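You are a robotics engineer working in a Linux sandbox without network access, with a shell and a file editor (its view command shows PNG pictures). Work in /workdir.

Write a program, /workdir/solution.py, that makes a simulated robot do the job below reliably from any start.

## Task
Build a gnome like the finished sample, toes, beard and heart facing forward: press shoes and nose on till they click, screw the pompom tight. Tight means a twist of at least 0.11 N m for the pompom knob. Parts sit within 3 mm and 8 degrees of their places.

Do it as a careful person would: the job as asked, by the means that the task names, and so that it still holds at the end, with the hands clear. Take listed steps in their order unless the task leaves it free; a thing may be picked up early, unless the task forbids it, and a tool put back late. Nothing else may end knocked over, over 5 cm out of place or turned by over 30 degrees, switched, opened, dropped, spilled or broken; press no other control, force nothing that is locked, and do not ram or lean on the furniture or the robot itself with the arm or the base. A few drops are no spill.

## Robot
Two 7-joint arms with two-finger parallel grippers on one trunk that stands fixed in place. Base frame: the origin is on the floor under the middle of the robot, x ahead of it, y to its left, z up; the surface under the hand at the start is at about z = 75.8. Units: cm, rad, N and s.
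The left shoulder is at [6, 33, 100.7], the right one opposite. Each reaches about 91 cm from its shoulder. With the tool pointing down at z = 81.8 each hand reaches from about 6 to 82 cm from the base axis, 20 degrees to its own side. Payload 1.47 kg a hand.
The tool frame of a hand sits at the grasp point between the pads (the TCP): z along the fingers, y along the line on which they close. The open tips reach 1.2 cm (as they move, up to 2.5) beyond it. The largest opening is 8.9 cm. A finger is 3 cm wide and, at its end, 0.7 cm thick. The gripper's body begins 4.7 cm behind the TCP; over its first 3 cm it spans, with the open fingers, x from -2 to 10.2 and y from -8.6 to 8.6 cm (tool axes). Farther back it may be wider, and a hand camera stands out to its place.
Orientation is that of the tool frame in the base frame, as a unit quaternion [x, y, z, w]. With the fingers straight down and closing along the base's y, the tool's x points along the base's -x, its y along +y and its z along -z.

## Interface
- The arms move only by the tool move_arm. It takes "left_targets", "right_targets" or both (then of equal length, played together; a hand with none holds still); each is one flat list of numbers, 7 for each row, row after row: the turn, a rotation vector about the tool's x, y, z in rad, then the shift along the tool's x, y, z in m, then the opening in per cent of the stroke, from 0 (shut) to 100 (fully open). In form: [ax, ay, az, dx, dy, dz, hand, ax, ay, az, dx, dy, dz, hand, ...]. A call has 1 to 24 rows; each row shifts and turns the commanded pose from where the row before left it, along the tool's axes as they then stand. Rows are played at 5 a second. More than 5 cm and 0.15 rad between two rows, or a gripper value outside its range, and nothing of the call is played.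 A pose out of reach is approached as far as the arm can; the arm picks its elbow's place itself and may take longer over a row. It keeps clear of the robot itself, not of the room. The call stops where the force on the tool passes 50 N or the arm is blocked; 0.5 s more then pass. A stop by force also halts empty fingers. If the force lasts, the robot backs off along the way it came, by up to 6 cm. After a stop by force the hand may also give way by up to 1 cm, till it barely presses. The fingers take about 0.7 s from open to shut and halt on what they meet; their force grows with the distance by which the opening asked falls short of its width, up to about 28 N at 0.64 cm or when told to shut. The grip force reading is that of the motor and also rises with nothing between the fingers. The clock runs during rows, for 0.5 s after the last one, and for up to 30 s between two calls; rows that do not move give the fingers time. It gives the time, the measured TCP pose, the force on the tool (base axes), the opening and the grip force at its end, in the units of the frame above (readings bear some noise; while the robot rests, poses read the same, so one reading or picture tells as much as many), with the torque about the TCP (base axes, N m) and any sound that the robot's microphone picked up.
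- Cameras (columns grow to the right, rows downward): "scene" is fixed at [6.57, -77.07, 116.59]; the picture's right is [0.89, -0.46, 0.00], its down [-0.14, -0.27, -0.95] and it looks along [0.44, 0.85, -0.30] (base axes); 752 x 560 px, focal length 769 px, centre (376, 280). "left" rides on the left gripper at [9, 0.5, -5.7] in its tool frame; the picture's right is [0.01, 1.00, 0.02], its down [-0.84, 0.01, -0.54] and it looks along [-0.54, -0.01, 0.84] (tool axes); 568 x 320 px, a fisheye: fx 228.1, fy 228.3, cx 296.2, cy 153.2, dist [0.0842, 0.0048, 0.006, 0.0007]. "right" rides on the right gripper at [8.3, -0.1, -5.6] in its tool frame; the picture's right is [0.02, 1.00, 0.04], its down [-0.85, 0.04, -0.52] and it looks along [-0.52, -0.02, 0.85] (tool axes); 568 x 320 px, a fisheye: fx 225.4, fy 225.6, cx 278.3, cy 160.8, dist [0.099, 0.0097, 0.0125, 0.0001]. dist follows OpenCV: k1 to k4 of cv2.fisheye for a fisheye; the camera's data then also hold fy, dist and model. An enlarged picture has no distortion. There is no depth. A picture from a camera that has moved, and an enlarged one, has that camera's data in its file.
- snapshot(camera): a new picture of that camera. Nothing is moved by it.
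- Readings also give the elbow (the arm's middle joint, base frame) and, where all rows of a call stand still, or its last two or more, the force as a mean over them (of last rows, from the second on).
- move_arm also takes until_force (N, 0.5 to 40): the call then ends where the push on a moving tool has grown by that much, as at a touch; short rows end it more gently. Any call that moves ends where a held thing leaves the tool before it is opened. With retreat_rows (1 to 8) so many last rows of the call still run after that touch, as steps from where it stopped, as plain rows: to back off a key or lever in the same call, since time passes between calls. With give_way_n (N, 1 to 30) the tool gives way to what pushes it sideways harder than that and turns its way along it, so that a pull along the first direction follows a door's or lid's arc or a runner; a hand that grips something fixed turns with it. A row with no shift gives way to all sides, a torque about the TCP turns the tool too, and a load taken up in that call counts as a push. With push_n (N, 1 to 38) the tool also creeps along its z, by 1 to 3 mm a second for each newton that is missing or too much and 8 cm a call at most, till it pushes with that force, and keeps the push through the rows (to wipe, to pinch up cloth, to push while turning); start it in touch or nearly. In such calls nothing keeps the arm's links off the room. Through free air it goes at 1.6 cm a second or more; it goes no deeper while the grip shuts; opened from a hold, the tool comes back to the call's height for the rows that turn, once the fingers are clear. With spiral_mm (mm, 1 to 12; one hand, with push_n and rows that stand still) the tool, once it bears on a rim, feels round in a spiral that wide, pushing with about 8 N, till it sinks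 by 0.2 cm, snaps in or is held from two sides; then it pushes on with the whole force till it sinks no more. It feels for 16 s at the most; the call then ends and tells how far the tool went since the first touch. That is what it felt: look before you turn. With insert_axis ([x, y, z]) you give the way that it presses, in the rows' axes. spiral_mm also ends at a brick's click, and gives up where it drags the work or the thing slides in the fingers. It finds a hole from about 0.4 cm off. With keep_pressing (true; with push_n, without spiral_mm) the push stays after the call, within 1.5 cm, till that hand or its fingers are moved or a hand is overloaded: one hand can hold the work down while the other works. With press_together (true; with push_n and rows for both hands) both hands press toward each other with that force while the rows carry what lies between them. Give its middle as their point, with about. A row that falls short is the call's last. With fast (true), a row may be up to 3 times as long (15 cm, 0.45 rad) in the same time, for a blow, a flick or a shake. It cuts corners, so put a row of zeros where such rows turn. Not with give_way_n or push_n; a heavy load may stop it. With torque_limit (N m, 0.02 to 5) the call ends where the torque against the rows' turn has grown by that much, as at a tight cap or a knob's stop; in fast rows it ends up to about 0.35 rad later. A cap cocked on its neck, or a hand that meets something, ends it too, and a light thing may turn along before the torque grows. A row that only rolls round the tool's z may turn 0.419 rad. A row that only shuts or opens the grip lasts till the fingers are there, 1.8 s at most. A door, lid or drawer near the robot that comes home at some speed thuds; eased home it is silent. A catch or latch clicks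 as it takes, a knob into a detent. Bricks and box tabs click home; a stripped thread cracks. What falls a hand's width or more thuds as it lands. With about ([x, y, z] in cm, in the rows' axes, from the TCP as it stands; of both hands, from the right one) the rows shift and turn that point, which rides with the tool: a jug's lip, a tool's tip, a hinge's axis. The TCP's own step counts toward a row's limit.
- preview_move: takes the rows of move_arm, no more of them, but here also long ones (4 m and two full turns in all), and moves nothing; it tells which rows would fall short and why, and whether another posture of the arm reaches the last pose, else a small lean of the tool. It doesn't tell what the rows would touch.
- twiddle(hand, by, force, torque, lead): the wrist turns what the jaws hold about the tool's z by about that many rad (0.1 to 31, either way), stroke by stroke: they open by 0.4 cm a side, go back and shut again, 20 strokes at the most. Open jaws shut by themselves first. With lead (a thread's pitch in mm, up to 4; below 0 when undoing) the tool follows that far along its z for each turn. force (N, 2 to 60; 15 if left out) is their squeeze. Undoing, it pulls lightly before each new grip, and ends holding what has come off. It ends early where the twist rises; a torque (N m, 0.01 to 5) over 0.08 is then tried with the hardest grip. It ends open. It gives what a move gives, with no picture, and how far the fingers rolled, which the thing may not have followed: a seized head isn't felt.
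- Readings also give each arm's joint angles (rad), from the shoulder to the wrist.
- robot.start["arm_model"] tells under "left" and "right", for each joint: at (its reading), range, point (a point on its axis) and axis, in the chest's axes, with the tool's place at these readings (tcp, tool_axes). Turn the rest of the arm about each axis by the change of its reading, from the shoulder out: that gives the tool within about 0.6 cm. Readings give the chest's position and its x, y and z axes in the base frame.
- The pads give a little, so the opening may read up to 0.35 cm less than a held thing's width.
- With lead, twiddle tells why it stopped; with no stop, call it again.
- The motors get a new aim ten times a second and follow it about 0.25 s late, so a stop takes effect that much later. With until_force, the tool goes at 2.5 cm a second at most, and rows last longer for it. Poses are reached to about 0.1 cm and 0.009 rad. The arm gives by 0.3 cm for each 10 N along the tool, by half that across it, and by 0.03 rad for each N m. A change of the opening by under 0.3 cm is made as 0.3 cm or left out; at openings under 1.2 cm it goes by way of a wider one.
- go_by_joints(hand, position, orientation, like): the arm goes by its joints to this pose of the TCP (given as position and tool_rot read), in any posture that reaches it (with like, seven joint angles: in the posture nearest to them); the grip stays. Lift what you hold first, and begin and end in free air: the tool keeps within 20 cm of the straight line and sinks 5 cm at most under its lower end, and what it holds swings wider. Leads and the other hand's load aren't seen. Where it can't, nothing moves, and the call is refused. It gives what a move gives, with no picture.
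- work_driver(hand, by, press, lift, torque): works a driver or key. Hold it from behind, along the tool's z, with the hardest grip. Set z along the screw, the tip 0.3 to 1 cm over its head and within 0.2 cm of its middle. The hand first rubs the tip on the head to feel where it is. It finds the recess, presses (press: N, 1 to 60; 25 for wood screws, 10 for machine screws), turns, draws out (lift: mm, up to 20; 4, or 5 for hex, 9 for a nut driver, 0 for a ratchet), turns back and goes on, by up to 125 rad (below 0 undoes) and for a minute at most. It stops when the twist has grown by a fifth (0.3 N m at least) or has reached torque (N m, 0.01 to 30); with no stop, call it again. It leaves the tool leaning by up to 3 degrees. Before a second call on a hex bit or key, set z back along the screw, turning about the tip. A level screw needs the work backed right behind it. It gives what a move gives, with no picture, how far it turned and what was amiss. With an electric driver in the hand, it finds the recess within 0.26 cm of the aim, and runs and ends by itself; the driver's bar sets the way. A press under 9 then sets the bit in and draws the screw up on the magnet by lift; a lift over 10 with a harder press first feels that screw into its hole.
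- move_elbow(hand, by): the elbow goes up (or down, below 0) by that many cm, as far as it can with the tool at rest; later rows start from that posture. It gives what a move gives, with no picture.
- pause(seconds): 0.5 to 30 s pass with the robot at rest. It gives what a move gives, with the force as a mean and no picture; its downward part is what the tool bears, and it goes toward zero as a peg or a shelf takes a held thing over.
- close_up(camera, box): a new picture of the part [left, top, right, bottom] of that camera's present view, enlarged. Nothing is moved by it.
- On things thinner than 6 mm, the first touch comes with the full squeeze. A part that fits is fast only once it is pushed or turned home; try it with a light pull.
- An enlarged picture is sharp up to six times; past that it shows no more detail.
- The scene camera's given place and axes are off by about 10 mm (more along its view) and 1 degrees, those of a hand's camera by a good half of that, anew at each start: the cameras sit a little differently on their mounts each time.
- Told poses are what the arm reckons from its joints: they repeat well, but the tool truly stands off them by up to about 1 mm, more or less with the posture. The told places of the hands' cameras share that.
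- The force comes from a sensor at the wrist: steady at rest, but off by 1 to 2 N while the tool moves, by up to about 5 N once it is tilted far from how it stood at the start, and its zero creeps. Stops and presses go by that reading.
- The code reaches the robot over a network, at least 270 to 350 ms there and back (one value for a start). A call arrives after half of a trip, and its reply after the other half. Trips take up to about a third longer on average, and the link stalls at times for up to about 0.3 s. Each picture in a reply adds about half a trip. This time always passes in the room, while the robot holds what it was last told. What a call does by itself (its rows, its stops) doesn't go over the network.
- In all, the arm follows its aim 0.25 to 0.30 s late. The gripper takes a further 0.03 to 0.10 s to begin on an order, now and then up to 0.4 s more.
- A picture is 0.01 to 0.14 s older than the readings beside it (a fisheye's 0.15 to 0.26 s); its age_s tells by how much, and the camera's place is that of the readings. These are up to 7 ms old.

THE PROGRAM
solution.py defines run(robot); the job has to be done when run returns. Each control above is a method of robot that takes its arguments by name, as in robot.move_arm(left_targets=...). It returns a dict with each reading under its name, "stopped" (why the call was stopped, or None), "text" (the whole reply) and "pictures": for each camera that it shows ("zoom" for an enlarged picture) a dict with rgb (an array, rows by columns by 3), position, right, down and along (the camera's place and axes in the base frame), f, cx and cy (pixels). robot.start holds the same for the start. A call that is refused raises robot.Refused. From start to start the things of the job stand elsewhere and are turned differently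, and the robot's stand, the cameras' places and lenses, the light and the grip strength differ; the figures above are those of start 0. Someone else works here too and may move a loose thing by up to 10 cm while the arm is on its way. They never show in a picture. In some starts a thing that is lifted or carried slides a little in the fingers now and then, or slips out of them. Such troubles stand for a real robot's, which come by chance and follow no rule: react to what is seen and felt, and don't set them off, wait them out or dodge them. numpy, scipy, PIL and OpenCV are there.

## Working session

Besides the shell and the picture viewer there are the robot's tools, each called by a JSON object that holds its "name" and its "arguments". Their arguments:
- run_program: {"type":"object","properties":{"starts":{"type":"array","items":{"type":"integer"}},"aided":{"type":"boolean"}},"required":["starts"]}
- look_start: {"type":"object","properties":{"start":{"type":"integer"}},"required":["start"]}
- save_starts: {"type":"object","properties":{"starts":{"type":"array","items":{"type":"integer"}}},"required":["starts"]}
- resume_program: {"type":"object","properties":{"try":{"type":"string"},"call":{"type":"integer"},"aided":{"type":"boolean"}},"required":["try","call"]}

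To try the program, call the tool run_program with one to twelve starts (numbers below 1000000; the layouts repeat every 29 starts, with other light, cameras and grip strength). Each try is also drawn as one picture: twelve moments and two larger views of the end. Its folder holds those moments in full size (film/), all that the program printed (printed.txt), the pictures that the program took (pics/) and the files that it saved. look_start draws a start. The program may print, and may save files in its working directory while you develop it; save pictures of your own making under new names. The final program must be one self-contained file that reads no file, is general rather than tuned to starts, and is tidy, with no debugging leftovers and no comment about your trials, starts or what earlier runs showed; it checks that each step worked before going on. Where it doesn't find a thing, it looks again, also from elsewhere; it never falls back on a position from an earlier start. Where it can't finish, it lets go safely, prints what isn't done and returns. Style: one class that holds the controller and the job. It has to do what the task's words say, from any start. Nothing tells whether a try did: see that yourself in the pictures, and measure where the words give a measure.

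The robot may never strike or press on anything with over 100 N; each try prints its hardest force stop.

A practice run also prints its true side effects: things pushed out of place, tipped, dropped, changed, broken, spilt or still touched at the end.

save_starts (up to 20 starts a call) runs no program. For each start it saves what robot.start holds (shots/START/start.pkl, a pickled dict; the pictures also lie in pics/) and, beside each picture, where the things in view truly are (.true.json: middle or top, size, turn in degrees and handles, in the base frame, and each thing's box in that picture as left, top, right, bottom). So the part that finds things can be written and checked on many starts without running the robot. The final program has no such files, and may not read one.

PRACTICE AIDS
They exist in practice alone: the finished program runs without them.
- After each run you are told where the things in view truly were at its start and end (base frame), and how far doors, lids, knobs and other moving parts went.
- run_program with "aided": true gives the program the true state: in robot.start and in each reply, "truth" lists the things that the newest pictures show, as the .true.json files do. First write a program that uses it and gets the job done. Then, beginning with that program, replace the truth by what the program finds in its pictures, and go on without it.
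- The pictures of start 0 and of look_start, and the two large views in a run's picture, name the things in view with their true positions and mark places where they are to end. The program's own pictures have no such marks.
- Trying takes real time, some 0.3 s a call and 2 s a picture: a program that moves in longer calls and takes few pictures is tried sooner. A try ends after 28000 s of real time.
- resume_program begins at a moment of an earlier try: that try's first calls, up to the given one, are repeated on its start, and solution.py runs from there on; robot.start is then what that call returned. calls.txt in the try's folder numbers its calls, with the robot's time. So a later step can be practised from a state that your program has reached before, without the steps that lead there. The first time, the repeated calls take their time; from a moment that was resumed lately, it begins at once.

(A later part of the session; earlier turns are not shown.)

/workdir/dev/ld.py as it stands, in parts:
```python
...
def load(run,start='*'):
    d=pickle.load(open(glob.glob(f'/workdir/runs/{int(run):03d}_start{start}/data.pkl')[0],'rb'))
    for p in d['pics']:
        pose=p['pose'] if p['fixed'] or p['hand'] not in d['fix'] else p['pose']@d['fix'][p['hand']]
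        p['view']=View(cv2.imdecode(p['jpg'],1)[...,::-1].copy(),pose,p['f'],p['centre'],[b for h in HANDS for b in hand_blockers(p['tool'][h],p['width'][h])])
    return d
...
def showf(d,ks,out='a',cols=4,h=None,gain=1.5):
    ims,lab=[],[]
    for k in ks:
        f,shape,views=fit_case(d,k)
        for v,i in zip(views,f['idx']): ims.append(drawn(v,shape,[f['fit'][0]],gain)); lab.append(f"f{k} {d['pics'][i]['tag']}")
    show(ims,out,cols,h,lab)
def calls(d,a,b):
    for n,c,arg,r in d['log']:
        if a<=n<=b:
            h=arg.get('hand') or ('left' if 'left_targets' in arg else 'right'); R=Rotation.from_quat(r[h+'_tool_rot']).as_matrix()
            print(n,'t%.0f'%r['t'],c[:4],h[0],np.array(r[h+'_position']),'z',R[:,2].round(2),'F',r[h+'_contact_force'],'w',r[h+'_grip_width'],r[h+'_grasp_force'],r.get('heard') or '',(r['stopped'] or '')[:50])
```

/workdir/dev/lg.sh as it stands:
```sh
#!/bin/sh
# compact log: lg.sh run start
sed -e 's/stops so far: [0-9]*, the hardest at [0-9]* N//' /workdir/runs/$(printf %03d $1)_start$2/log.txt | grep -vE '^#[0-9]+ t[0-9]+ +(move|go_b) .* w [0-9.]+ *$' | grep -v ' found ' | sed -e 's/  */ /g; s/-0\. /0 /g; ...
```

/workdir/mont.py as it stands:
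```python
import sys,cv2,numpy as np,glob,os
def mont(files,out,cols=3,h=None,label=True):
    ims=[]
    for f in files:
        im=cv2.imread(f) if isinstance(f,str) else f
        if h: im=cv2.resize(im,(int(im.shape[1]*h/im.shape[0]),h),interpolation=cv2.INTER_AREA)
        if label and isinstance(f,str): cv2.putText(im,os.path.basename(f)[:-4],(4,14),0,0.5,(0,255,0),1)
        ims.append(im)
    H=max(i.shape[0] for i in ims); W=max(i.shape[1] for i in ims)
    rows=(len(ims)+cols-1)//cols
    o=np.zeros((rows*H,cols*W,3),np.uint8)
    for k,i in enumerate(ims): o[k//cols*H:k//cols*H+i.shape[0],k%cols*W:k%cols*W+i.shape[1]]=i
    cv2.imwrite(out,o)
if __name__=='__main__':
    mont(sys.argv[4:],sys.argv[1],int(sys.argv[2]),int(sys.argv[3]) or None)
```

```bash
cd /workdir; dev/lg.sh 11 1 | grep -vE 'fit[0-9]+ (sample|hat|body|beard|heart|pompom|nose) None' | cut -c1-150; echo; dev/lg.sh 11 3 | grep -vE 'fit[0-9]+ (sample|hat|body|pompom) |tour' | cut -c1-140
```

```text
#40 t73 tour left edge 63 table 75.28
#77 t134 tour right edge 63 table 75.30
#77 t134 == shoe1
#85 t165 fit0 shoe1 None [51.51 -21.84 75.26] -75.8 d [-0.01 -0.02 0.01] [0 0 0.7] sup 0.96 len 28 err [0 0 0.] 0
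#90 t172 fit1 shoe1 right [51.51 -21.84 75.27] -75.5 d [0 0 0.] [0 0.1 0.3] sup 0.99 len 10 err [0 0 0.] 1
#98 t184 fit2 base None [55.24 -9.08 75.25] -170.9 d [0.02 -0.04 0.02] [-0.1 -0.1 -0.4] sup 0.95 len 44 err [0.1 0.1 0] 0
#99 t184 fit3 shoe1 right [51.04 -11.83 83.4] -170.4 d [0 0.01 -0.02] [0 0.7 0] sup 0.99 len 10 err [0 0.1 -0.1] 1
#102 t189 fit4 shoe1 right [50.96 -11.77 79.11] -171.1 d [0 -0.02 0.03] [-0.1 0 -0.3] sup 1.00 len 10 err [-0.1 0 0] -0
#108 t196 feed 0.26:-0 0.47:0 0.57:0 0.80:-0 1.03:0 h 0.19
#109 t196 fit5 shoe1 right [51.03 -11.73 77.63] -171.2 d [-0.02 -0.01 -0.02] [0 0.2 -0.1] sup 0.98 len 10 err [0 0 -0.] -0
#117 t205 feed 0.08:2 0.09:4 0.10:7 0.10:11 0.14:14 0.34:13 0.51:13 h -0.32
#131 t223 move r [50.78 -11.76 81.92] F [-5.3, -3.1, 17.7] tw 0.02 w 0.0 heard: snap
#131 t223 feed 0.22:0 0.46:0 0.59:2 0.63:7 0.64:11 0.66:14 0.77:18
#137 t230 fit6 base None [55.16 -9.05 75.22] -170.4 d [0.07 -0.03 -0.03] [0 0 0.5] sup 0.92 len 65 err [0.1 0.1 -0.1] 1
#137 t230 fit7 shoe1 base [50.95 -11.79 77.39] -170.8 d [0.01 0 -0.04] [0 0 -0.4] sup 0.90 len 25 err [-0.1 0 -0.1] 0
#139 t234 == shoe2
#147 t246 fit8 shoe2 None [40.42 -27.37 75.28] 124.6 d [0.02 0 0.02] [0 0 -0.2] sup 0.99 len 27 err [0 0 0.] -0
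#152 t253 fit9 shoe2 right [40.44 -27.36 75.3] 124.9 d [0 -0.01 0.02] [0 -0.2 0.2] sup 0.79 len 7 err [0 0.1 0] -0
#154 t258 go_b r [48.18 -10.16 86.6] F [1.3, 0.6, 0.2] tw 0.01 w 0.0 stopped (right hand): the held thing left the tool; the commanded pose is now the
#154 t258 !! the shoe slipped out
#190 t316 tour left edge 63 table 75.30
#223 t365 tour right edge 63 table 75.30
#223 t365 fit10 base None [55.25 -9.1 75.26] -170.8 d [-0.08 0.06 0.04] [0 0.2 -0.3] sup 0.96 len 163 err [0.1 0.1 0] 0
#223 t365 == shoe2
#234 t385 fit18 shoe2 None [44.4 -9.82 75.77] -41.1 d [0.03 0.13 0.14] [0 0 -2.9] sup 0.72 len 20 err [0.2 -0.1 0.7] 180
#242 t396 fit19 shoe2 left [44.4 -9.82 75.76] -40.5 d [0 0 -0.01] [0 0 0.6] sup 0.67 len 7 err [0.2 -0.1 0.7] -179
#252 t412 fit20 base None [55.15 -9.1 75.28] -170.9 d [0.09 -0.01 0.02] [0 -0.1 -0.2] sup 0.80 len 54 err [0.1 0.1 0] 0
#253 t412 fit21 shoe2 left [50.43 -7.88 83.46] -171.0 d [-0.05 -0.01 0.02] [-0.1 2.1 -0.5] sup 0.73 len 8 err [-0.2 -0.1 0.7] 180
#256 t417 fit22 shoe2 left [50.34 -7.79 79.21] -171.3 d [-0.01 -0.01 0.02] [-0.1 -0.3 -0.2] sup 0.73 len 8 err [-0.2 -0.1 0.7] 180
#264 t427 feed 0.02:1 0.24:1 0.42:1 0.47:4 h 0.94
#266 t428 fit23 shoe2 left [50.09 -7.9 79.11] -168.9 d [0.32 -0.01 0.71] [0.4 15. 1.8] sup 0.74 len 8 err [-0.6 -0.2 0.7] -176
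#271 t435 feed 0.01:4 h 1.63
#273 t436 fit24 shoe2 left [50.25 -7.99 79.15] -171.1 d [-0.01 0 0.03] [-0.1 -2.2 -0.1] sup 0.50 len 6 err [-0.4 -0.2 0.7] -174
#280 t445 feed 0.07:2 0.21:2 0.29:3 h 1.21
#282 t447 fit25 shoe2 left [50.24 -7.77 78.94] -173.1 d [0.53 -0.05 0.28] [-0.1 -8.4 -2.] sup 0.46 len 5 err [-0.7 -0.1 0.4] -174
#288 t455 feed 0.02:2 0.07:4 h 1.28
#290 t456 fit26 shoe2 left [50.26 -8.13 78.74] -170.8 d [0.11 0 -0.03] [0 -4.3 0.1] sup 0.54 len 6 err [-0.6 -0.2 0.1] -174
#292 t459 feed 0.03:3 h 1.16
#293 t460 !! the shoe does not go on
#294 t462 -- set down shoe2
#296 t468 fit27 shoe2 left [44.98 2.23 82.96] -89.7 d [-0.06 0.01 0.19] [0.1 0.8 0.4] sup 0.64 len 7 err [0 -0.6 0.1] -174
#305 t479 feed 0.23:0 0.51:-0 0.73:0 1.00:-0 1.22:0 1.25:6 h -1.62
#343 t539 tour left edge 63 table 75.30
#376 t589 tour right edge 63 table 75.30
#376 t589 fit28 base None [55.27 -9.32 75.25] -171.0 d [-0.08 0.23 -0.03] [0 0 -0.] sup 0.96 len 164 err [0.1 0.1 0] 0
#376 t589 fit36 shoe2 None [45.01 2.25 75.66] -98.8 d [0.19 -0.09 -0.22] [0 0 -8.6] sup 0.86 len 62 err [-0.1 -0.2 0.6] 178
#376 t589 == shoe2
#385 t606 fit37 shoe2 None [45.04 2.14 75.86] -97.5 d [0.11 0.05 0.2] [0 0 1.3] sup 0.73 len 20 err [0 -0.3 0.8] 180
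#393 t618 fit38 shoe2 left [44.92 2.21 76.02] -91.3 d [-0.06 -0.13 0.16] [0.2 -0.3 6.2] sup 0.59 len 6 err [-0.1 -0.2 1.] -174
#400 t628 fit39 base None [55.17 -9.35 75.27] -171.2 d [0.1 0.02 0.02] [0 -0.1 -0.2] sup 0.85 len 50 err [0 0 -0.] -0
#401 t628 fit40 shoe2 left [49.92 -8.17 83.26] -172.8 d [0.46 -0.02 -0.16] [-0.7 -0.1 -1.9] sup 0.64 len 6 err [-0.7 -0.1 0.8] -176
#404 t633 fit41 shoe2 left [50.61 -8.1 79.27] -171.2 d [-0.31 0.02 0.12] [0.3 3.8 0] sup 0.58 len 6 err [-0.5 0 0.9] -176
#409 t640 feed 0.02:3 h 1.23
#411 t641 fit42 shoe2 left [50.07 -8.11 79.02] -171.6 d [-0.06 0 0.35] [-0.1 0.4 -0.4] sup 0.53 len 5 err [-0.6 -0.1 0.9] -171
#419 t651 feed 0.14:1 0.27:1 0.37:2 0.40:4 h 1.13
#421 t652 fit43 shoe2 left [50.19 -8.21 79.14] -172.8 d [0.31 0.02 0.56] [0.6 16.6 -1.9] sup 0.63 len 7 err [-0.9 -0.2 0.7] -172
#422 t654 move l [50.35 -8.29 81.5] F [0.1, 0.5, -0.3] tw 0.01 w 2.44 stopped in row 4 (left hand): the force on the tool passed its limit at 50 N (th
#422 t654 !! stopped in row 4 (left hand): the force on the tool passed its limit at 50 N (the readings are from after the stop); the commanded pose i
#423 t656 -- set down shoe2
#425 t662 fit44 shoe2 left [45.01 2.53 82.82] -89.6 d [-0.02 0.01 -0.01] [0.1 2.9 0.3] sup 0.53 len 6 err [0 -0.8 0.8] -172
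#433 t672 feed 0.19:0 0.43:-0 0.71:-1 0.93:-0 1.01:4 h -1.37
#433 t672 !! clear the shoe does not come to rest
#434 t674 -- set down shoe2
#436 t678 fit45 shoe2 left [44.99 2.61 82.8] -89.4 d [-0.01 0.01 -0.01] [-0.1 -1.3 0.4] sup 0.54 len 6 err [0.1 -0.6 0.9] -171
#444 t689 feed 0.19:0 0.43:-0 0.66:0 0.90:0 0.98:3 h -1.40
#444 t689 !! clear the shoe does not come to rest
#445 t691 -- set down shoe2
#447 t695 fit46 shoe2 left [44.98 2.6 82.85] -89.8 d [-0.04 0.02 0.01] [0.2 3.6 0.2] sup 0.55 len 6 err [0.1 -0.7 0.9] -171
#455 t706 feed 0.19:0 0.44:-0 0.64:0 0.90:0 0.93:4 h -1.35
#455 t706 !! clear the shoe does not come to rest
#455 t706 end

#76 t128 == shoe1
#87 t166 fit0 shoe1 None [40.96 10.69 75.99] 177.8 d [0.13 0.06 0.04] [0 -0.1 0.3] sup 0.98 len 27 err [-0.1 0 0] -0
#95 t177 fit1 shoe1 right [40.95 10.71 75.97] 178.8 d [0.01 -0.02 -0.02] [-0.1 -0.1 1.] sup 0.79 len 7 err [-0.1 0 0] -0
#103 t188 fit2 base None [52.06 0.46 75.97] 87.5 d [0.04 0.04 -0.05] [0 0 0.] sup 0.73 len 30 err [0 0 0.1] 0
#104 t188 fit3 shoe1 right [50.28 5.13 84.13] 87.3 d [0 -0.01 -0.05] [-0.2 -3. -0.3] sup 0.81 len 7 err [0 0.1 0] -1
#107 t193 fit4 shoe1 right [50.25 5.08 79.9] 87.3 d [-0.04 0 0.02] [0 0.5 0] sup 0.81 len 7 err [0 0 0.] -1
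#115 t202 feed 0.21:0 0.44:-0 0.64:-0 0.72:-0 0.95:-0 h 0.24
#116 t202 fit5 shoe1 right [50.27 5.15 78.38] 87.5 d [-0.01 0.01 -0.04] [0.1 0.3 0.2] sup 0.83 len 7 err [0 0.1 0] -0
#123 t210 move r [50.4 6.63 81.41] F [-4.0, -5.4, 14.9] tw -0.00 w 2.26 heard: snap
#123 t210 feed 0.10:2 0.14:4 0.14:8 0.15:11 0.21:13 0.27:15 h -0.06
#131 t220 fit6 base None [52.12 0.47 75.89] 87.4 d [0.01 -0.06 -0.08] [0 0 -0.1] sup 0.91 len 70 err [0.1 -0.1 0] 0
#131 t220 fit7 shoe1 base [50.33 5.13 78.07] 87.4 d [-0.02 0 -0.02] [0 0 0.] sup 0.92 len 25 err [0 0 -0.1] -1
#136 t231 == shoe2
#147 t250 fit8 shoe2 None [44.17 -21.35 75.92] 171.4 d [-0.03 0.08 0.01] [0 0 -0.6] sup 0.99 len 28 err [0 0 -0.] 0
#155 t260 fit9 shoe2 left [44.17 -21.43 75.98] 173.3 d [-0.02 0.09 0.06] [0 -0.1 1.9] sup 0.94 len 8 err [-0.1 -0.1 0] -1
#165 t279 fit10 base None [52.13 0.52 75.95] 87.4 d [0.06 0 0.06] [0 -0.1 0] sup 0.87 len 51 err [0.1 -0.1 0.1] 0
#166 t279 fit11 shoe2 left [54.26 4.8 84.02] 87.5 d [-0.18 0.01 -0.05] [0 -0.3 0] sup 0.95 len 8 err [0 -0.1 0] -1
#169 t283 fit12 shoe2 left [54.3 4.88 79.82] 87.5 d [-0.1 0.01 0.01] [0.1 1.1 0.1] sup 0.96 len 8 err [-0.1 -0.1 0] -0
#174 t290 feed 0.20:0 0.24:3 h 0.99
#176 t291 fit13 shoe2 left [54.3 5.04 79.72] 87.2 d [-0.06 -0.01 -0.03] [-0.1 0.1 -0.3] sup 0.88 len 8 err [-0.1 -0.2 0] -1
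#179 t295 feed 0.23:0 0.26:3 h 0.95
#181 t296 fit14 shoe2 left [54.35 5.27 79.67] 87.3 d [-0.02 0 -0.04] [0.1 0.4 0.1] sup 0.95 len 8 err [0 -0.3 -0.1] -1
#187 t303 feed 0.19:-0 0.42:-0 0.51:0 0.72:-0 0.91:-1 h 0.25
#188 t303 fit15 shoe2 left [54.31 4.79 78.42] 87.3 d [-0.03 0 0] [0.1 1.4 0.1] sup 0.94 len 8 err [-0.1 -0.2 0] -1
#195 t311 move l [54.52 6.38 81.55] F [-5.3, 0.8, 13.4] tw -0.02 w 2.26 heard: snap
#195 t311 feed 0.21:1 0.23:4 0.24:7 0.24:11 0.26:14 0.34:14 h -0.06
#203 t321 fit16 base None [52.21 0.55 76.] 87.4 d [0.03 -0.08 0.05] [0 0 -0.] sup 0.96 len 88 err [0.1 -0.1 0.1] 0
#203 t321 fit17 shoe2 base [54.41 5.03 78.2] 87.8 d [-0.02 0 0] [0 0 0.4] sup 0.93 len 25 err [0 0.1 0.1] -0
#205 t326 == body
#229 t364 fit20 base None [52.14 0.51 75.94] 87.2 d [-0.04 0.06 -0.06] [0 0 -0.3] sup 0.99 len 39 err [0 -0.1 0.1] 0
#239 t374 feed 0.25:0 0.46:0 0.66:-0 0.77:0 1.01:0 h 18.58
#245 t387 feed 0.12:0 0.35:0 0.55:-0 0.69:-0 0.72:4 h -0.01
#253 t399 fit23 base None [52.18 0.45 75.9] 87.6 d [-0.06 -0.05 -0.04] [0 0.1 0.4] sup 0.91 len 57 err [0.1 -0.1 0] 1
#256 t406 == nose
#265 t426 fit25 beard None [48.61 25.6 82.66] -168.5 d [0.02 -0.01 -0.17] [0 0 -0.3] sup 0.95 len 48 err [0 0.1 -0.1] -0
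#270 t435 fit26 beard right [48.57 25.65 82.68] -169.9 d [0.03 -0.06 0.02] [-0.3 -0.1 -1.4] sup 0.96 len 17 err [0 0.1 -0.1] -2
#274 t442 fit27 beard right [50.94 -20.01 84.92] 139.7 d [0.01 0.01 0] [-0.1 0.5 -0.1] sup 0.81 len 15 err [0.1 0 -0.1] -1
#282 t453 fit28 nose None [35.78 8.66 76.05] 135.0 d [-0.09 0 0.01] [0 0 -0.] sup 1.00 len 14 err [0.1 0 0.1]
#287 t461 fit29 nose left [35.82 8.66 76.02] 135.4 d [-0.02 -0.03 -0.03] [0 0 0.4] sup 1.00 len 5 err [0.1 0 0.1]
#295 t472 fit30 beard right [50.96 -20.03 85.09] 142.5 d [0.07 0.01 0.13] [-0.2 -1.3 2.] sup 0.92 len 81 err [0 0 0.1] 2
#296 t472 fit31 nose left [46.84 -16.56 92.39] 139.6 d [-0.05 0 -0.03] [0 0.1 0] sup 1.00 len 5 err [0 0 0.1]
#299 t476 fit32 nose left [49. -18.66 89.46] 139.5 d [0.04 0 0.04] [0 0 -0.] sup 1.00 len 5 err [0.1 0 0.2]
#308 t487 feed 0.19:-0 0.37:-0 0.59:0 0.76:-0 0.91:0 h 0.30
#315 t494 feed 0.18:1 0.26:4 0.40:6 0.47:7 0.55:9 0.68:11 0.78:12 h 0.04
#340 t523 move l [48.65 -19.42 90.48] F [-12.8, 3.5, 16.1] tw -0.01 w 0.0 heard: snap
#340 t523 feed 0.21:0 0.45:0 0.71:0 0.90:3 0.99:5 1.13:8 1.28:10 1.35:12 1.47:14 1.62:16 1.74:17 1.94:19 2.10:18 2.50:15 2.67:17 2.81:18 2.9
#346 t530 fit33 beard right [51.19 -20.27 84.51] 161.2 d [-0.62 0.07 -0.2] [-0.2 -9. 10.8] sup 0.81 len 76 err [-0.1 0.1 0.2] 13
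#346 t530 fit34 nose beard [50.57 -20.57 87.8] 140.7 d [-0.25 0.02 -0.18] [0 0 -0.] sup 1.00 len 14 err [0 0 0.2]
#346 t530 !! the nose does not sit right
#349 t536 -- set down beard
#352 t541 fit35 beard right [48.11 25.62 91.6] -168.2 d [-0.24 -0.01 -0.1] [-0.3 -2.3 0.1] sup 0.98 len 23 err [0 0 -0.] -0
#366 t559 feed 0.23:-0 0.44:-0 0.65:-0 0.92:0 1.17:-0 1.38:-0 1.67:0 1.85:-0 1.96:2 1.96:6 h -2.02
#436 t663 fit36 base None [52.18 0.52 75.97] 87.3 d [0.07 0.01 0.07] [0 -0.1 -0.3] sup 0.98 len 330 err [0.1 -0.1 0.1] 0
#436 t663 fit39 beard None [48.58 25.69 82.81] -168.1 d [-0.02 -0.03 0.13] [-0.1 -0.1 0.2] sup 0.89 len 168 err [0 0.1 0.1] -0
#436 t663 fit40 heart None [57.37 14.91 76.62] 32.5 d [0 0.01 0] [0 0 -0.] sup 0.93 len 150 err [0 0 0.1] -169
#436 t663 fit42 nose beard [45.59 25.07 84.31] -179.2 d [0.15 -0.03 0.13] [0 0 0.] sup 0.93 len 29 err [0 0.1 0.1]
#436 t663 == nose
#446 t685 fit43 beard None [48.61 25.68 82.78] -168.0 d [-0.03 0.02 -0.03] [0 0 0.] sup 0.97 len 53 err [0.1 0.1 0] -0
#451 t694 fit44 beard left [48.6 25.69 82.78] -167.9 d [0.01 -0.01 0] [-0.2 -0.1 0.1] sup 0.97 len 18 err [0.1 0 0] 0
#454 t698 fit45 beard left [39.01 9.97 84.93] -140.3 d [-0.02 -0.01 -0.03] [0 0 -0.1] sup 0.95 len 18 err [0.1 0 0] -0
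#462 t710 fit46 nose beard [38.11 9.33 88.13] -140.3 d [-0.03 -0.06 0.01] [0 0 0.] sup 1.00 len 14 err [0 0.1 0]
#467 t717 fit47 nose right [38.09 9.32 88.14] -140.0 d [0.01 0.01 0.01] [0 0 0.1] sup 1.00 len 5 err [0 0.1 0]
#472 t723 feed 0.12:2 0.20:6 0.32:8 0.45:10 0.57:12 h -0.08
#480 t733 fit48 beard left [38.98 10.1 84.72] -139.9 d [-0.17 -0.08 -0.08] [-0.4 0.3 0] sup 0.85 len 69 err [0 0.2 -0.2] 0
#480 t733 fit49 nose beard [38.05 9.31 87.91] -140.7 d [-0.01 0 0.01] [0 0 -0.] sup 0.97 len 13 err [0 0.2 -0.2]
#482 t738 -- set down beard
#484 t743 fit50 beard left [48.34 25.55 91.82] -167.8 d [0.33 0.04 -0.03] [0.1 -1. 0.5] sup 0.94 len 18 err [-0.1 0 0] 0
#496 t758 feed 0.22:0 0.47:0 0.70:0 0.93:0 1.19:0 1.44:0 1.68:1 1.91:0 1.97:3 h -2.13
#503 t768 == beard
#511 t778 fit51 beard None [48.88 25.63 82.77] -168.6 d [-0.21 0.02 0.09] [0 0 -0.3] sup 0.90 len 43 err [0.1 0 0] 0
#519 t790 fit52 beard left [48.88 25.57 82.73] -168.5 d [0.01 0.06 -0.04] [0.1 -0.2 0.1] sup 0.62 len 27 err [0.1 0 0] 1
#529 t804 fit53 base None [52.18 0.43 76.03] 87.2 d [-0.09 -0.01 0.06] [-0.1 0 -0.1] sup 0.98 len 80 err [0.1 -0.2 0.1] 0
#530 t804 fit54 beard left [52.16 0.5 99.65] 86.9 d [-0.01 0 0.05] [0 -0.5 -0.4] sup 0.96 len 40 err [0 -0.1 0.1] -0
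#533 t808 fit55 beard left [52.14 0.37 98.3] 86.7 d [-0.03 0.01 0] [0.2 0 -0.3] sup 0.95 len 37 err [0 -0.2 0.1] -0
#539 t815 feed 0.10:-0 0.34:0 0.56:1 0.77:1 0.87:0 h 12.03
#541 t820 fit56 beard left [52.12 0.36 85.4] 87.3 d [0 -0.01 0.08] [-0.1 0.5 0.2] sup 0.94 len 14 err [-0.1 -0.2 0] 0
#547 t827 feed 0.12:0 0.38:0 0.56:1 0.60:2 0.63:6 h 0.03
#555 t838 fit57 base None [52.18 0.48 75.99] 87.0 d [0.06 0.01 -0.04] [0.1 0 -0.2] sup 0.96 len 73 err [0.1 -0.1 0.1] -0
#555 t838 fit58 beard base [52.17 0.45 84.8] 87.0 d [-0.01 0.01 0.01] [0 -0.1 0] sup 0.94 len 32 err [0 0 0.1] -0
#558 t847 == heart
#569 t863 fit59 heart None [57.39 14.95 76.57] -143.5 d [-0.05 0.03 -0.03] [0 0 0.] sup 0.96 len 28 err [0 0.1 0.1] 15
#577 t874 fit60 heart right [57.35 15.04 76.57] -66.6 d [0 0.11 0] [0.4 0.1 -1.8] sup 0.79 len 10 err [0 0 0.1] 92
#587 t891 fit61 base None [52.13 0.44 75.92] 86.5 d [-0.05 0.05 -0.06] [0.1 0 -0.5] sup 0.90 len 103 err [0 -0.2 0] -0
#588 t891 fit62 heart right [46.47 1.63 82.45] -93.1 d [0.23 -0.11 0.06] [-0.4 -2. 0] sup 0.81 len 10 err [0 -0.1 0] 178
#591 t896 fit63 heart right [46.51 1.72 78.98] -93.5 d [0.05 0.01 0.02] [0 -0.4 0] sup 0.73 len 9 err [0 -0.1 0] 179
#597 t904 feed 0.24:0 0.33:3 h 1.85
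#599 t905 fit64 heart right [46.54 1.74 78.89] -93.6 d [0.04 0 0.01] [-0.1 -0.3 -0.1] sup 0.78 len 10 err [0.1 -0.1 0] 178
#602 t909 feed 0.21:0 0.25:3 h 1.86
#604 t910 fit65 heart right [46.55 1.6 78.86] -93.7 d [0.04 0.01 0.03] [0.1 -0.2 0] sup 0.79 len 10 err [0.1 -0.2 0] 178
#607 t914 feed 0.19:0 0.21:3 h 1.91
#609 t915 fit66 heart right [46.55 1.97 78.8] -93.8 d [0.06 -0.02 -0.02] [-0.3 -0.3 -0.2] sup 0.76 len 9 err [0.1 -0.1 0.1] 178
#612 t919 feed 0.12:0 0.23:3 h 1.87
#614 t920 fit67 heart right [46.77 1.77 78.89] -93.3 d [0.09 0.01 -0.01] [0.1 -0.6 0] sup 0.77 len 9 err [0.1 -0.2 0] 178
#618 t925 feed 0.09:0 0.25:2 0.26:6 h 1.84
#619 t926 !! the heart does not go on
#620 t928 -- set down heart
#623 t935 fit68 heart right [53.06 -28.44 83.78] 119.5 d [0.03 -0.07 0.04] [-0.4 -0.4 -0.1] sup 0.80 len 10 err [0.1 0.1 0.1] 30
#634 t949 feed 0.21:-0 0.46:-0 0.72:-0 0.97:-0 1.18:-0 1.41:-0 1.64:1 1.72:3 h 0.35
#703 t1049 fit69 base None [52.17 0.53 75.94] 87.1 d [0.09 -0.04 0.02] [0 0.1 0.6] sup 0.94 len 322 err [0.1 -0.1 0.1] 0
#703 t1049 fit72 heart None [53.01 -29.48 76.62] -54.0 d [0.01 -0.02 0] [0.4 0 0] sup 0.92 len 147 err [-0.1 0.1 0.1] -145
#703 t1049 == heart
#712 t1068 fit74 heart None [53.05 -29.51 76.56] -54.7 d [-0.06 0.03 -0.04] [0 0 -0.] sup 0.99 len 32 err [0 0 0.1] -146
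#720 t1079 fit75 heart left [53.01 -29.52 76.57] -12.6 d [0.01 -0.03 0] [-0.1 0 0.6] sup 0.83 len 9 err [0 0 0.1] -103
#730 t1092 fit76 base None [52.13 0.4 75.96] 86.7 d [-0.13 0.04 0.01] [-0.1 0 -0.4] sup 0.90 len 113 err [0 -0.2 0.1] -0
#731 t1092 fit77 heart left [46.5 1.83 82.33] -92.9 d [0.06 -0.03 -0.04] [-0.2 -0.6 -0.1] sup 0.85 len 9 err [0 0 0.1] -180
#734 t1097 fit78 heart left [46.59 1.79 78.9] -93.2 d [-0.05 0.04 0.01] [0.3 0.3 0.2] sup 0.86 len 9 err [0 0 0.1] -179
#743 t1108 feed 0.22:-0 0.38:2 0.63:0 0.76:0 0.91:0 h 1.15
#745 t1108 fit79 heart left [46.64 1.76 76.98] -93.1 d [-0.01 0 0] [0 0 0.] sup 0.81 len 6 err [0 -0.1 0] -179
#751 t1116 feed 0.15:-0 0.35:-0 0.42:3 0.42:6 0.43:10 h 0.23
#754 t1120 move l [46.09 -5.73 87.12] F [-0.1, 0.0, 0.3] tw 0.01 w 1.4 left hand out of reach, approached as far as the arm can: row 6 (row 
#759 t1125 fit80 base None [52.25 0.55 75.84] 86.8 d [0.16 -0.11 -0.12] [0 0 0.1] sup 0.77 len 104 err [0.1 -0.1 0] -0
#759 t1125 fit81 heart base [46.67 1.89 76.65] -92.6 d [0.03 0 0.41] [0 0 0.6] sup 0.83 len 35 err [0.1 0.1 0.1] -179
#759 t1125 !! the heart does not sit right
#829 t1233 fit82 base None [52.18 0.54 75.95] 87.2 d [-0.01 0.07 0.12] [0.1 0 0.4] sup 0.93 len 365 err [0.1 -0.1 0.1] 0
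#829 t1233 fit85 heart base [46.66 1.82 76.71] -94.4 d [0.02 0.07 -0.06] [0 0 -2.2] sup 0.96 len 72 err [0.1 0 0.2] 180
#829 t1233 == heart
#830 t1239 !! out of the left arm's reach
#894 t1334 fit87 base None [52.18 0.54 75.96] 87.2 d [0 0 0.] [0 0 -0.] sup 0.95 len 370 err [0.1 -0.1 0.1] 0
#894 t1334 fit90 heart base [46.66 1.81 76.67] -94.3 d [0 0 -0.04] [0 0 0.2] sup 0.96 len 72 err [0.1 0 0.1] 180
#894 t1334 == heart
#895 t1339 !! out of the left arm's reach
#959 t1434 fit92 base None [52.17 0.54 75.95] 87.1 d [0 0 -0.01] [0 0 -0.] sup 0.95 len 371 err [0.1 -0.1 0.1] 0
#959 t1434 fit95 heart base [46.66 1.8 76.65] -94.3 d [0.01 0 -0.01] [0 0 0.] sup 0.96 len 72 err [0.1 0 0.1] 180
#959 t1434 == heart
#960 t1440 !! out of the left arm's reach
#1024 t1533 fit97 base None [52.15 0.53 75.98] 87.2 d [-0.01 0.02 0.03] [0 0 0.] sup 0.94 len 368 err [0.1 -0.1 0.1] 0
#1024 t1533 fit100 heart base [46.65 1.79 76.68] -94.6 d [0.01 0.01 0] [0 0 -0.4] sup 0.96 len 72 err [0.1 0 0.1] 179
#1024 t1533 == heart
#1025 t1538 !! out of the left arm's reach
#1025 t1538 end
```

```bash
cd /workdir/dev; OMP_NUM_THREADS=1 python -c "
exec(open('ld.py').read())
d=load(11,0); calls(d,86,91); 
showf(d,[12,14,15,17,32,35,36,38,42,44,45,46],h=330,gain=1.8)
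"
```

```text
86 t170 move r [31.   23.89 86.5 ] z [ 0.06  0.35 -0.93] F [0.2, -0.1, 1.0] w 4.28 0.0  
87 t171 move r [30.98 23.84 86.34] z [ 0.06  0.35 -0.93] F [0.2, -0.1, 1.0] w 4.28 0.1  
88 t174 move r [31.09 24.43 79.52] z [ 0.06  0.35 -0.93] F [0.3, -0.1, 1.0] w 4.28 0.0  
89 t176 move r [31.05 24.53 79.01] z [ 0.06  0.35 -0.93] F [0.2, -0.1, 0.9] w 4.28 0.1  
90 t177 move r [31.06 24.53 79.16] z [ 0.06  0.35 -0.93] F [0.2, -0.6, 2.7] w 2.28 27.9  stopped in row 1 (right hand): the force on the to
91 t179 move r [30.95 23.82 86.37] z [ 0.06  0.35 -0.93] F [0.1, 0.0, 0.7] w 2.28 28.2  
```

View /workdir/pics/a.png

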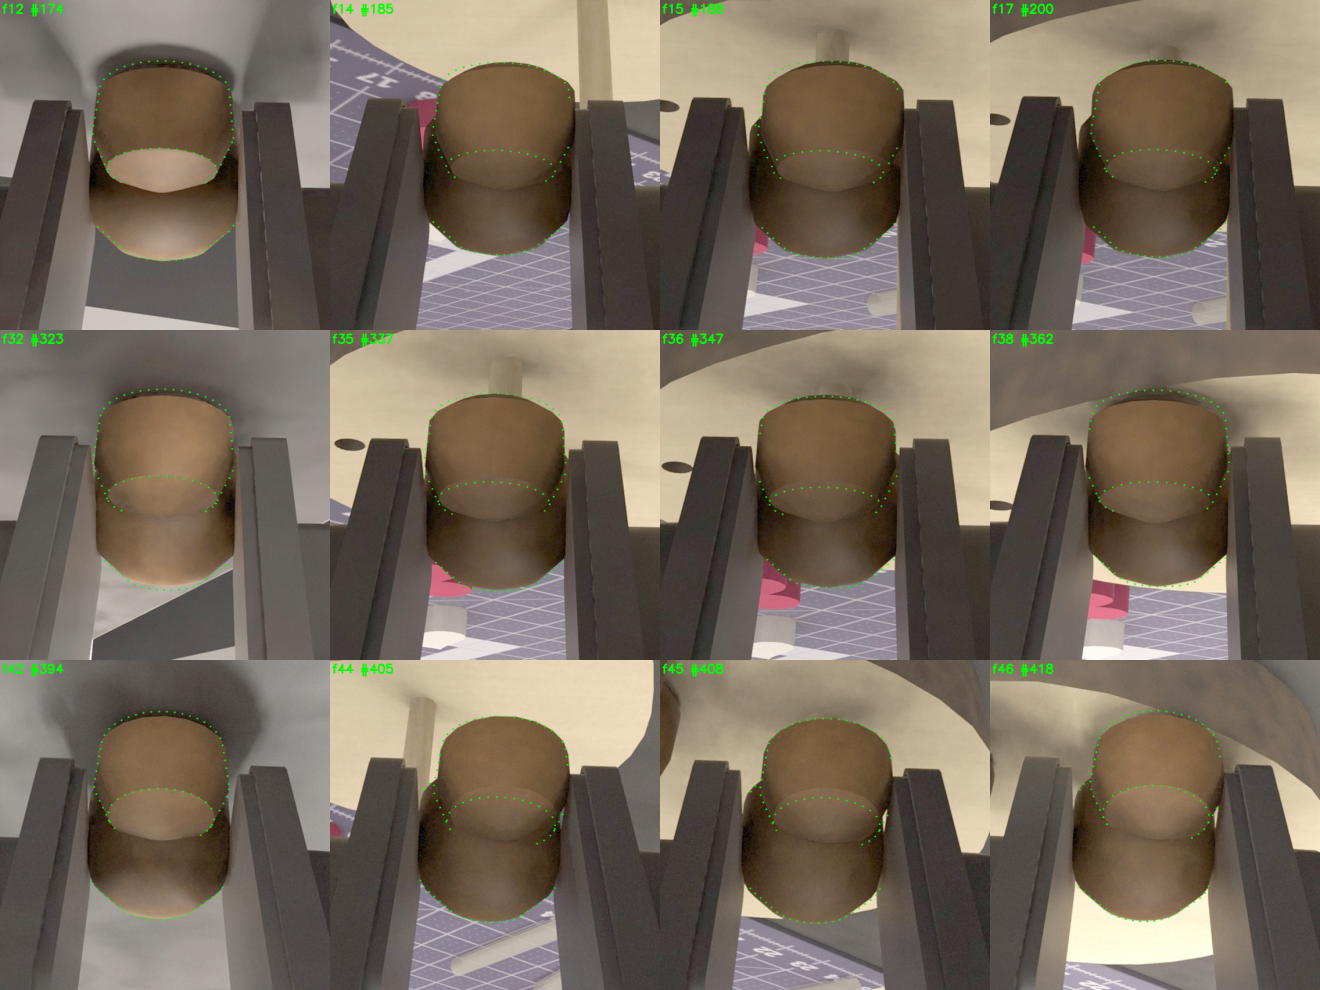

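```bash
cd /workdir/dev; OMP_NUM_THREADS=1 python -c "
exec(open('ld.py').read())
d=load(11,0)
for n,c,a,r in d['log']:
    if n in (783,827,876) or 882<=n<=893: print(n,r['right_contact_force'],r['right_position'],r['left_ft_torque'],r['left_contact_force'])
d=load(11,1); calls(d,89,91); calls(d,150,154); calls(d,420,423)
showf(d,[18,19,23,9,1,37],h=330,gain=1.8)
d=load(11,3); calls(d,93,96);calls(d,153,156); calls(d,320,341)
"; cat /workdir/runs/011_start1/calls.txt | sed -n '150,156p' | cut -c1-250
```

```text
783 [-7.8, -6.9, 22.3] [48.83, -2.84, 80.79] [0.06, -0.1, -0.02] [-0.7, -0.3, 0.4]
827 [-4.9, -5.3, 21.0] [49.03, -2.78, 80.82] [0.16, -0.02, 0.0] [2.1, 2.0, 1.6]
876 [-1.8, -6.2, 19.4] [49.19, -2.91, 80.82] [0.05, -0.03, -0.03] [2.7, 2.0, 2.0]
882 [-0.2, -1.8, 1.8] [49.23, -2.86, 80.85] [0.1, -0.12, -0.09] [0.2, 0.5, 0.4]
883 [0.3, -1.1, 1.0] [49.24, -2.85, 80.81] [0.0, 0.05, 0.04] [0.9, -1.5, 2.9]
884 [0.4, -0.9, 1.4] [49.24, -2.86, 80.83] [-0.05, 0.0, 0.0] [-1.4, -2.2, 3.2]
885 [0.3, -0.9, 1.3] [49.22, -2.86, 80.82] [-0.02, -0.06, 0.02] [-3.2, -0.6, 3.7]
886 [0.4, 0.4, 1.8] [49.23, -2.8, 80.84] [0.07, -0.09, 0.09] [-1.2, 0.7, 1.2]
887 [-0.6, -0.1, 1.2] [49.19, -2.85, 80.82] [0.05, -0.04, 0.08] [-1.1, -1.4, 4.1]
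888 [-0.5, 0.2, 1.1] [49.21, -2.84, 80.82] [0.05, -0.06, 0.12] [-0.9, -2.3, 3.0]
889 [-0.4, 0.3, 1.1] [49.21, -2.83, 80.82] [0.09, -0.05, 0.12] [-0.9, -1.9, 3.1]
890 [-0.3, 0.6, 1.1] [49.22, -2.83, 80.82] [0.06, -0.05, 0.1] [-0.8, -1.0, 3.1]
891 [-0.2, 0.5, 1.2] [49.22, -2.83, 80.82] [0.1, -0.07, 0.11] [-0.7, -0.6, 3.2]
892 [-0.5, 0.4, 1.2] [49.21, -2.83, 80.82] [0.04, -0.07, 0.18] [-0.2, -0.4, 3.4]
893 [-0.6, 0.3, 1.5] [49.21, -2.84, 80.82] [0.05, -0.06, -0.01] [-0.4, -0.3, 0.3]
89 t172 move r [ 51.68 -22.59  78.35] z [-0.03  0.11 -0.99] F [-0.5, -0.4, 0.4] w 2.44 27.6  
91 t175 move r [ 51.65 -22.58  85.35] z [-0.03  0.11 -0.99] F [-0.3, -0.6, 0.2] w 2.44 28.4  
150 t252 move r [ 39.64 -26.31  78.46] z [ 0.2  -0.3  -0.93] F [0.7, 0.3, 0.3] w 4.31 0.1  
151 t253 move r [ 39.67 -26.28  78.61] z [ 0.21 -0.3  -0.93] F [-1.3, -0.3, 6.2] w 2.27 27.9  
153 t256 move r [ 39.65 -26.26  85.41] z [ 0.2  -0.3  -0.93] F [0.6, 0.2, 0.3] w 2.27 27.4  
154 t258 go_b r [ 48.18 -10.16  86.6 ] z [ 0.36  0.01 -0.93] F [1.3, 0.6, 0.2] w 0.0 21.3  stopped (right hand): the held thing left the tool
420 t652 move l [49.37 -8.26 81.34] z [ 0.3   0.01 -0.95] F [2.3, 1.0, 6.9] w 2.44 27.7  
422 t654 move l [50.35 -8.29 81.5 ] z [ 0.05 -0.03 -1.  ] F [0.1, 0.5, -0.3] w 2.44 27.7  stopped in row 4 (left hand): the force on the too
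423 t656 move l [49.39 -8.12 86.64] z [ 0.37  0.02 -0.93] F [0.0, 0.3, -0.1] w 2.44 28.1  
93 t176 move r [39.7  10.79 79.22] z [ 0.36 -0.01 -0.93] F [-0.3, -0.1, -0.1] w 4.29 0.1  
94 t177 move r [39.68 10.78 79.26] z [ 0.36 -0.01 -0.93] F [0.6, 0.8, 1.7] w 2.3 24.0  
96 t180 move r [39.66 10.74 86.23] z [ 0.36 -0.01 -0.93] F [-0.1, 0.1, 0.0] w 2.3 23.3  
153 t259 move l [ 42.88 -21.19  79.09] z [ 0.35 -0.05 -0.93] F [-0.8, 0.2, 0.1] w 4.29 0.0  
154 t260 move l [ 42.86 -21.21  79.31] z [ 0.36 -0.05 -0.93] F [-0.9, -0.2, 3.5] w 2.26 23.9  
156 t263 move l [ 42.84 -21.11  86.14] z [ 0.35 -0.05 -0.93] F [-0.6, -0.5, -0.2] w 2.26 23.9  
320 t502 move l [ 47.11 -17.18  92.02] z [ 0.55 -0.42 -0.72] F [-0.5, 0.3, 0.0] w 0.0 18.0  
321 t503 move l [ 47.11 -17.13  92.16] z [ 0.55 -0.42 -0.72] F [-0.4, 0.0, -0.5] w 0.0 18.2  
322 t504 move l [ 47.09 -17.16  92.04] z [ 0.55 -0.42 -0.72] F [-0.5, 0.0, -0.2] w 0.0 18.3  
323 t505 move l [ 47.25 -17.11  92.15] z [ 0.55 -0.42 -0.72] F [-0.5, -0.1, -0.2] w 0.0 18.2  
324 t506 move l [ 47.35 -17.16  91.96] z [ 0.55 -0.42 -0.72] F [-0.8, 0.3, -0.2] w 0.0 18.5  
325 t507 move l [ 47.44 -17.34  91.81] z [ 0.55 -0.42 -0.72] F [-0.3, -0.1, 0.2] w 0.0 18.5  
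326 t508 move l [ 47.54 -17.39  91.55] z [ 0.55 -0.42 -0.72] F [-0.3, 0.1, -0.1] w 0.0 18.3  
327 t509 move l [ 47.72 -17.51  91.49] z [ 0.55 -0.42 -0.72] F [-1.6, 1.1, 2.1] w 0.0 18.1  
328 t510 move l [ 47.75 -17.6   91.44] z [ 0.55 -0.42 -0.72] F [-2.7, 2.7, 3.8] w 0.0 18.0  
329 t512 move l [ 47.84 -17.71  91.39] z [ 0.55 -0.42 -0.72] F [-4.6, 3.9, 4.8] w 0.0 18.3  
330 t513 move l [ 47.91 -17.84  91.3 ] z [ 0.55 -0.43 -0.72] F [-6.1, 5.5, 6.6] w 0.0 18.7  
331 t514 move l [ 47.97 -17.91  91.29] z [ 0.55 -0.43 -0.72] F [-6.8, 5.7, 8.1] w 0.0 17.7  
332 t515 move l [ 48.06 -18.06  91.29] z [ 0.55 -0.43 -0.72] F [-7.4, 5.8, 10.0] w 0.0 18.0  
333 t516 move l [ 48.16 -18.17  91.22] z [ 0.55 -0.43 -0.72] F [-9.1, 6.5, 12.0] w 0.0 18.4  
334 t517 move l [ 48.27 -18.29  91.21] z [ 0.55 -0.43 -0.71] F [-8.7, 6.9, 12.9] w 0.0 17.6  
335 t518 move l [ 48.44 -18.51  91.19] z [ 0.55 -0.43 -0.71] F [-9.0, 7.2, 14.8] w 0.0 18.6  
336 t519 move l [ 48.48 -18.7   91.11] z [ 0.55 -0.44 -0.71] F [-9.5, 5.6, 15.1] w 0.0 17.7  
337 t520 move l [ 48.47 -18.99  90.71] z [ 0.54 -0.44 -0.71] F [-9.3, 2.3, 12.6] w 0.0 17.9  
338 t521 move l [ 48.56 -19.09  90.61] z [ 0.55 -0.44 -0.71] F [-10.1, 2.9, 14.1] w 0.0 17.6  
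339 t522 move l [ 48.61 -19.28  90.56] z [ 0.54 -0.44 -0.71] F [-11.8, 3.2, 14.9] w 0.0 17.9  
340 t523 move l [ 48.65 -19.42  90.48] z [ 0.54 -0.44 -0.71] F [-12.8, 3.5, 16.1] w 0.0 18.3 snap 
341 t525 move l [ 45.51 -15.89  94.27] z [ 0.55 -0.42 -0.72] F [-0.5, -0.2, 0.1] w 0.0 18.3  
150 251.6 s move_arm
151 253.1 s move_arm
152 253.4 s close_up
153 255.8 s move_arm
154 257.9 s go_by_joints
155 260.3 s go_by_joints
156 262.7 s go_by_joints
```

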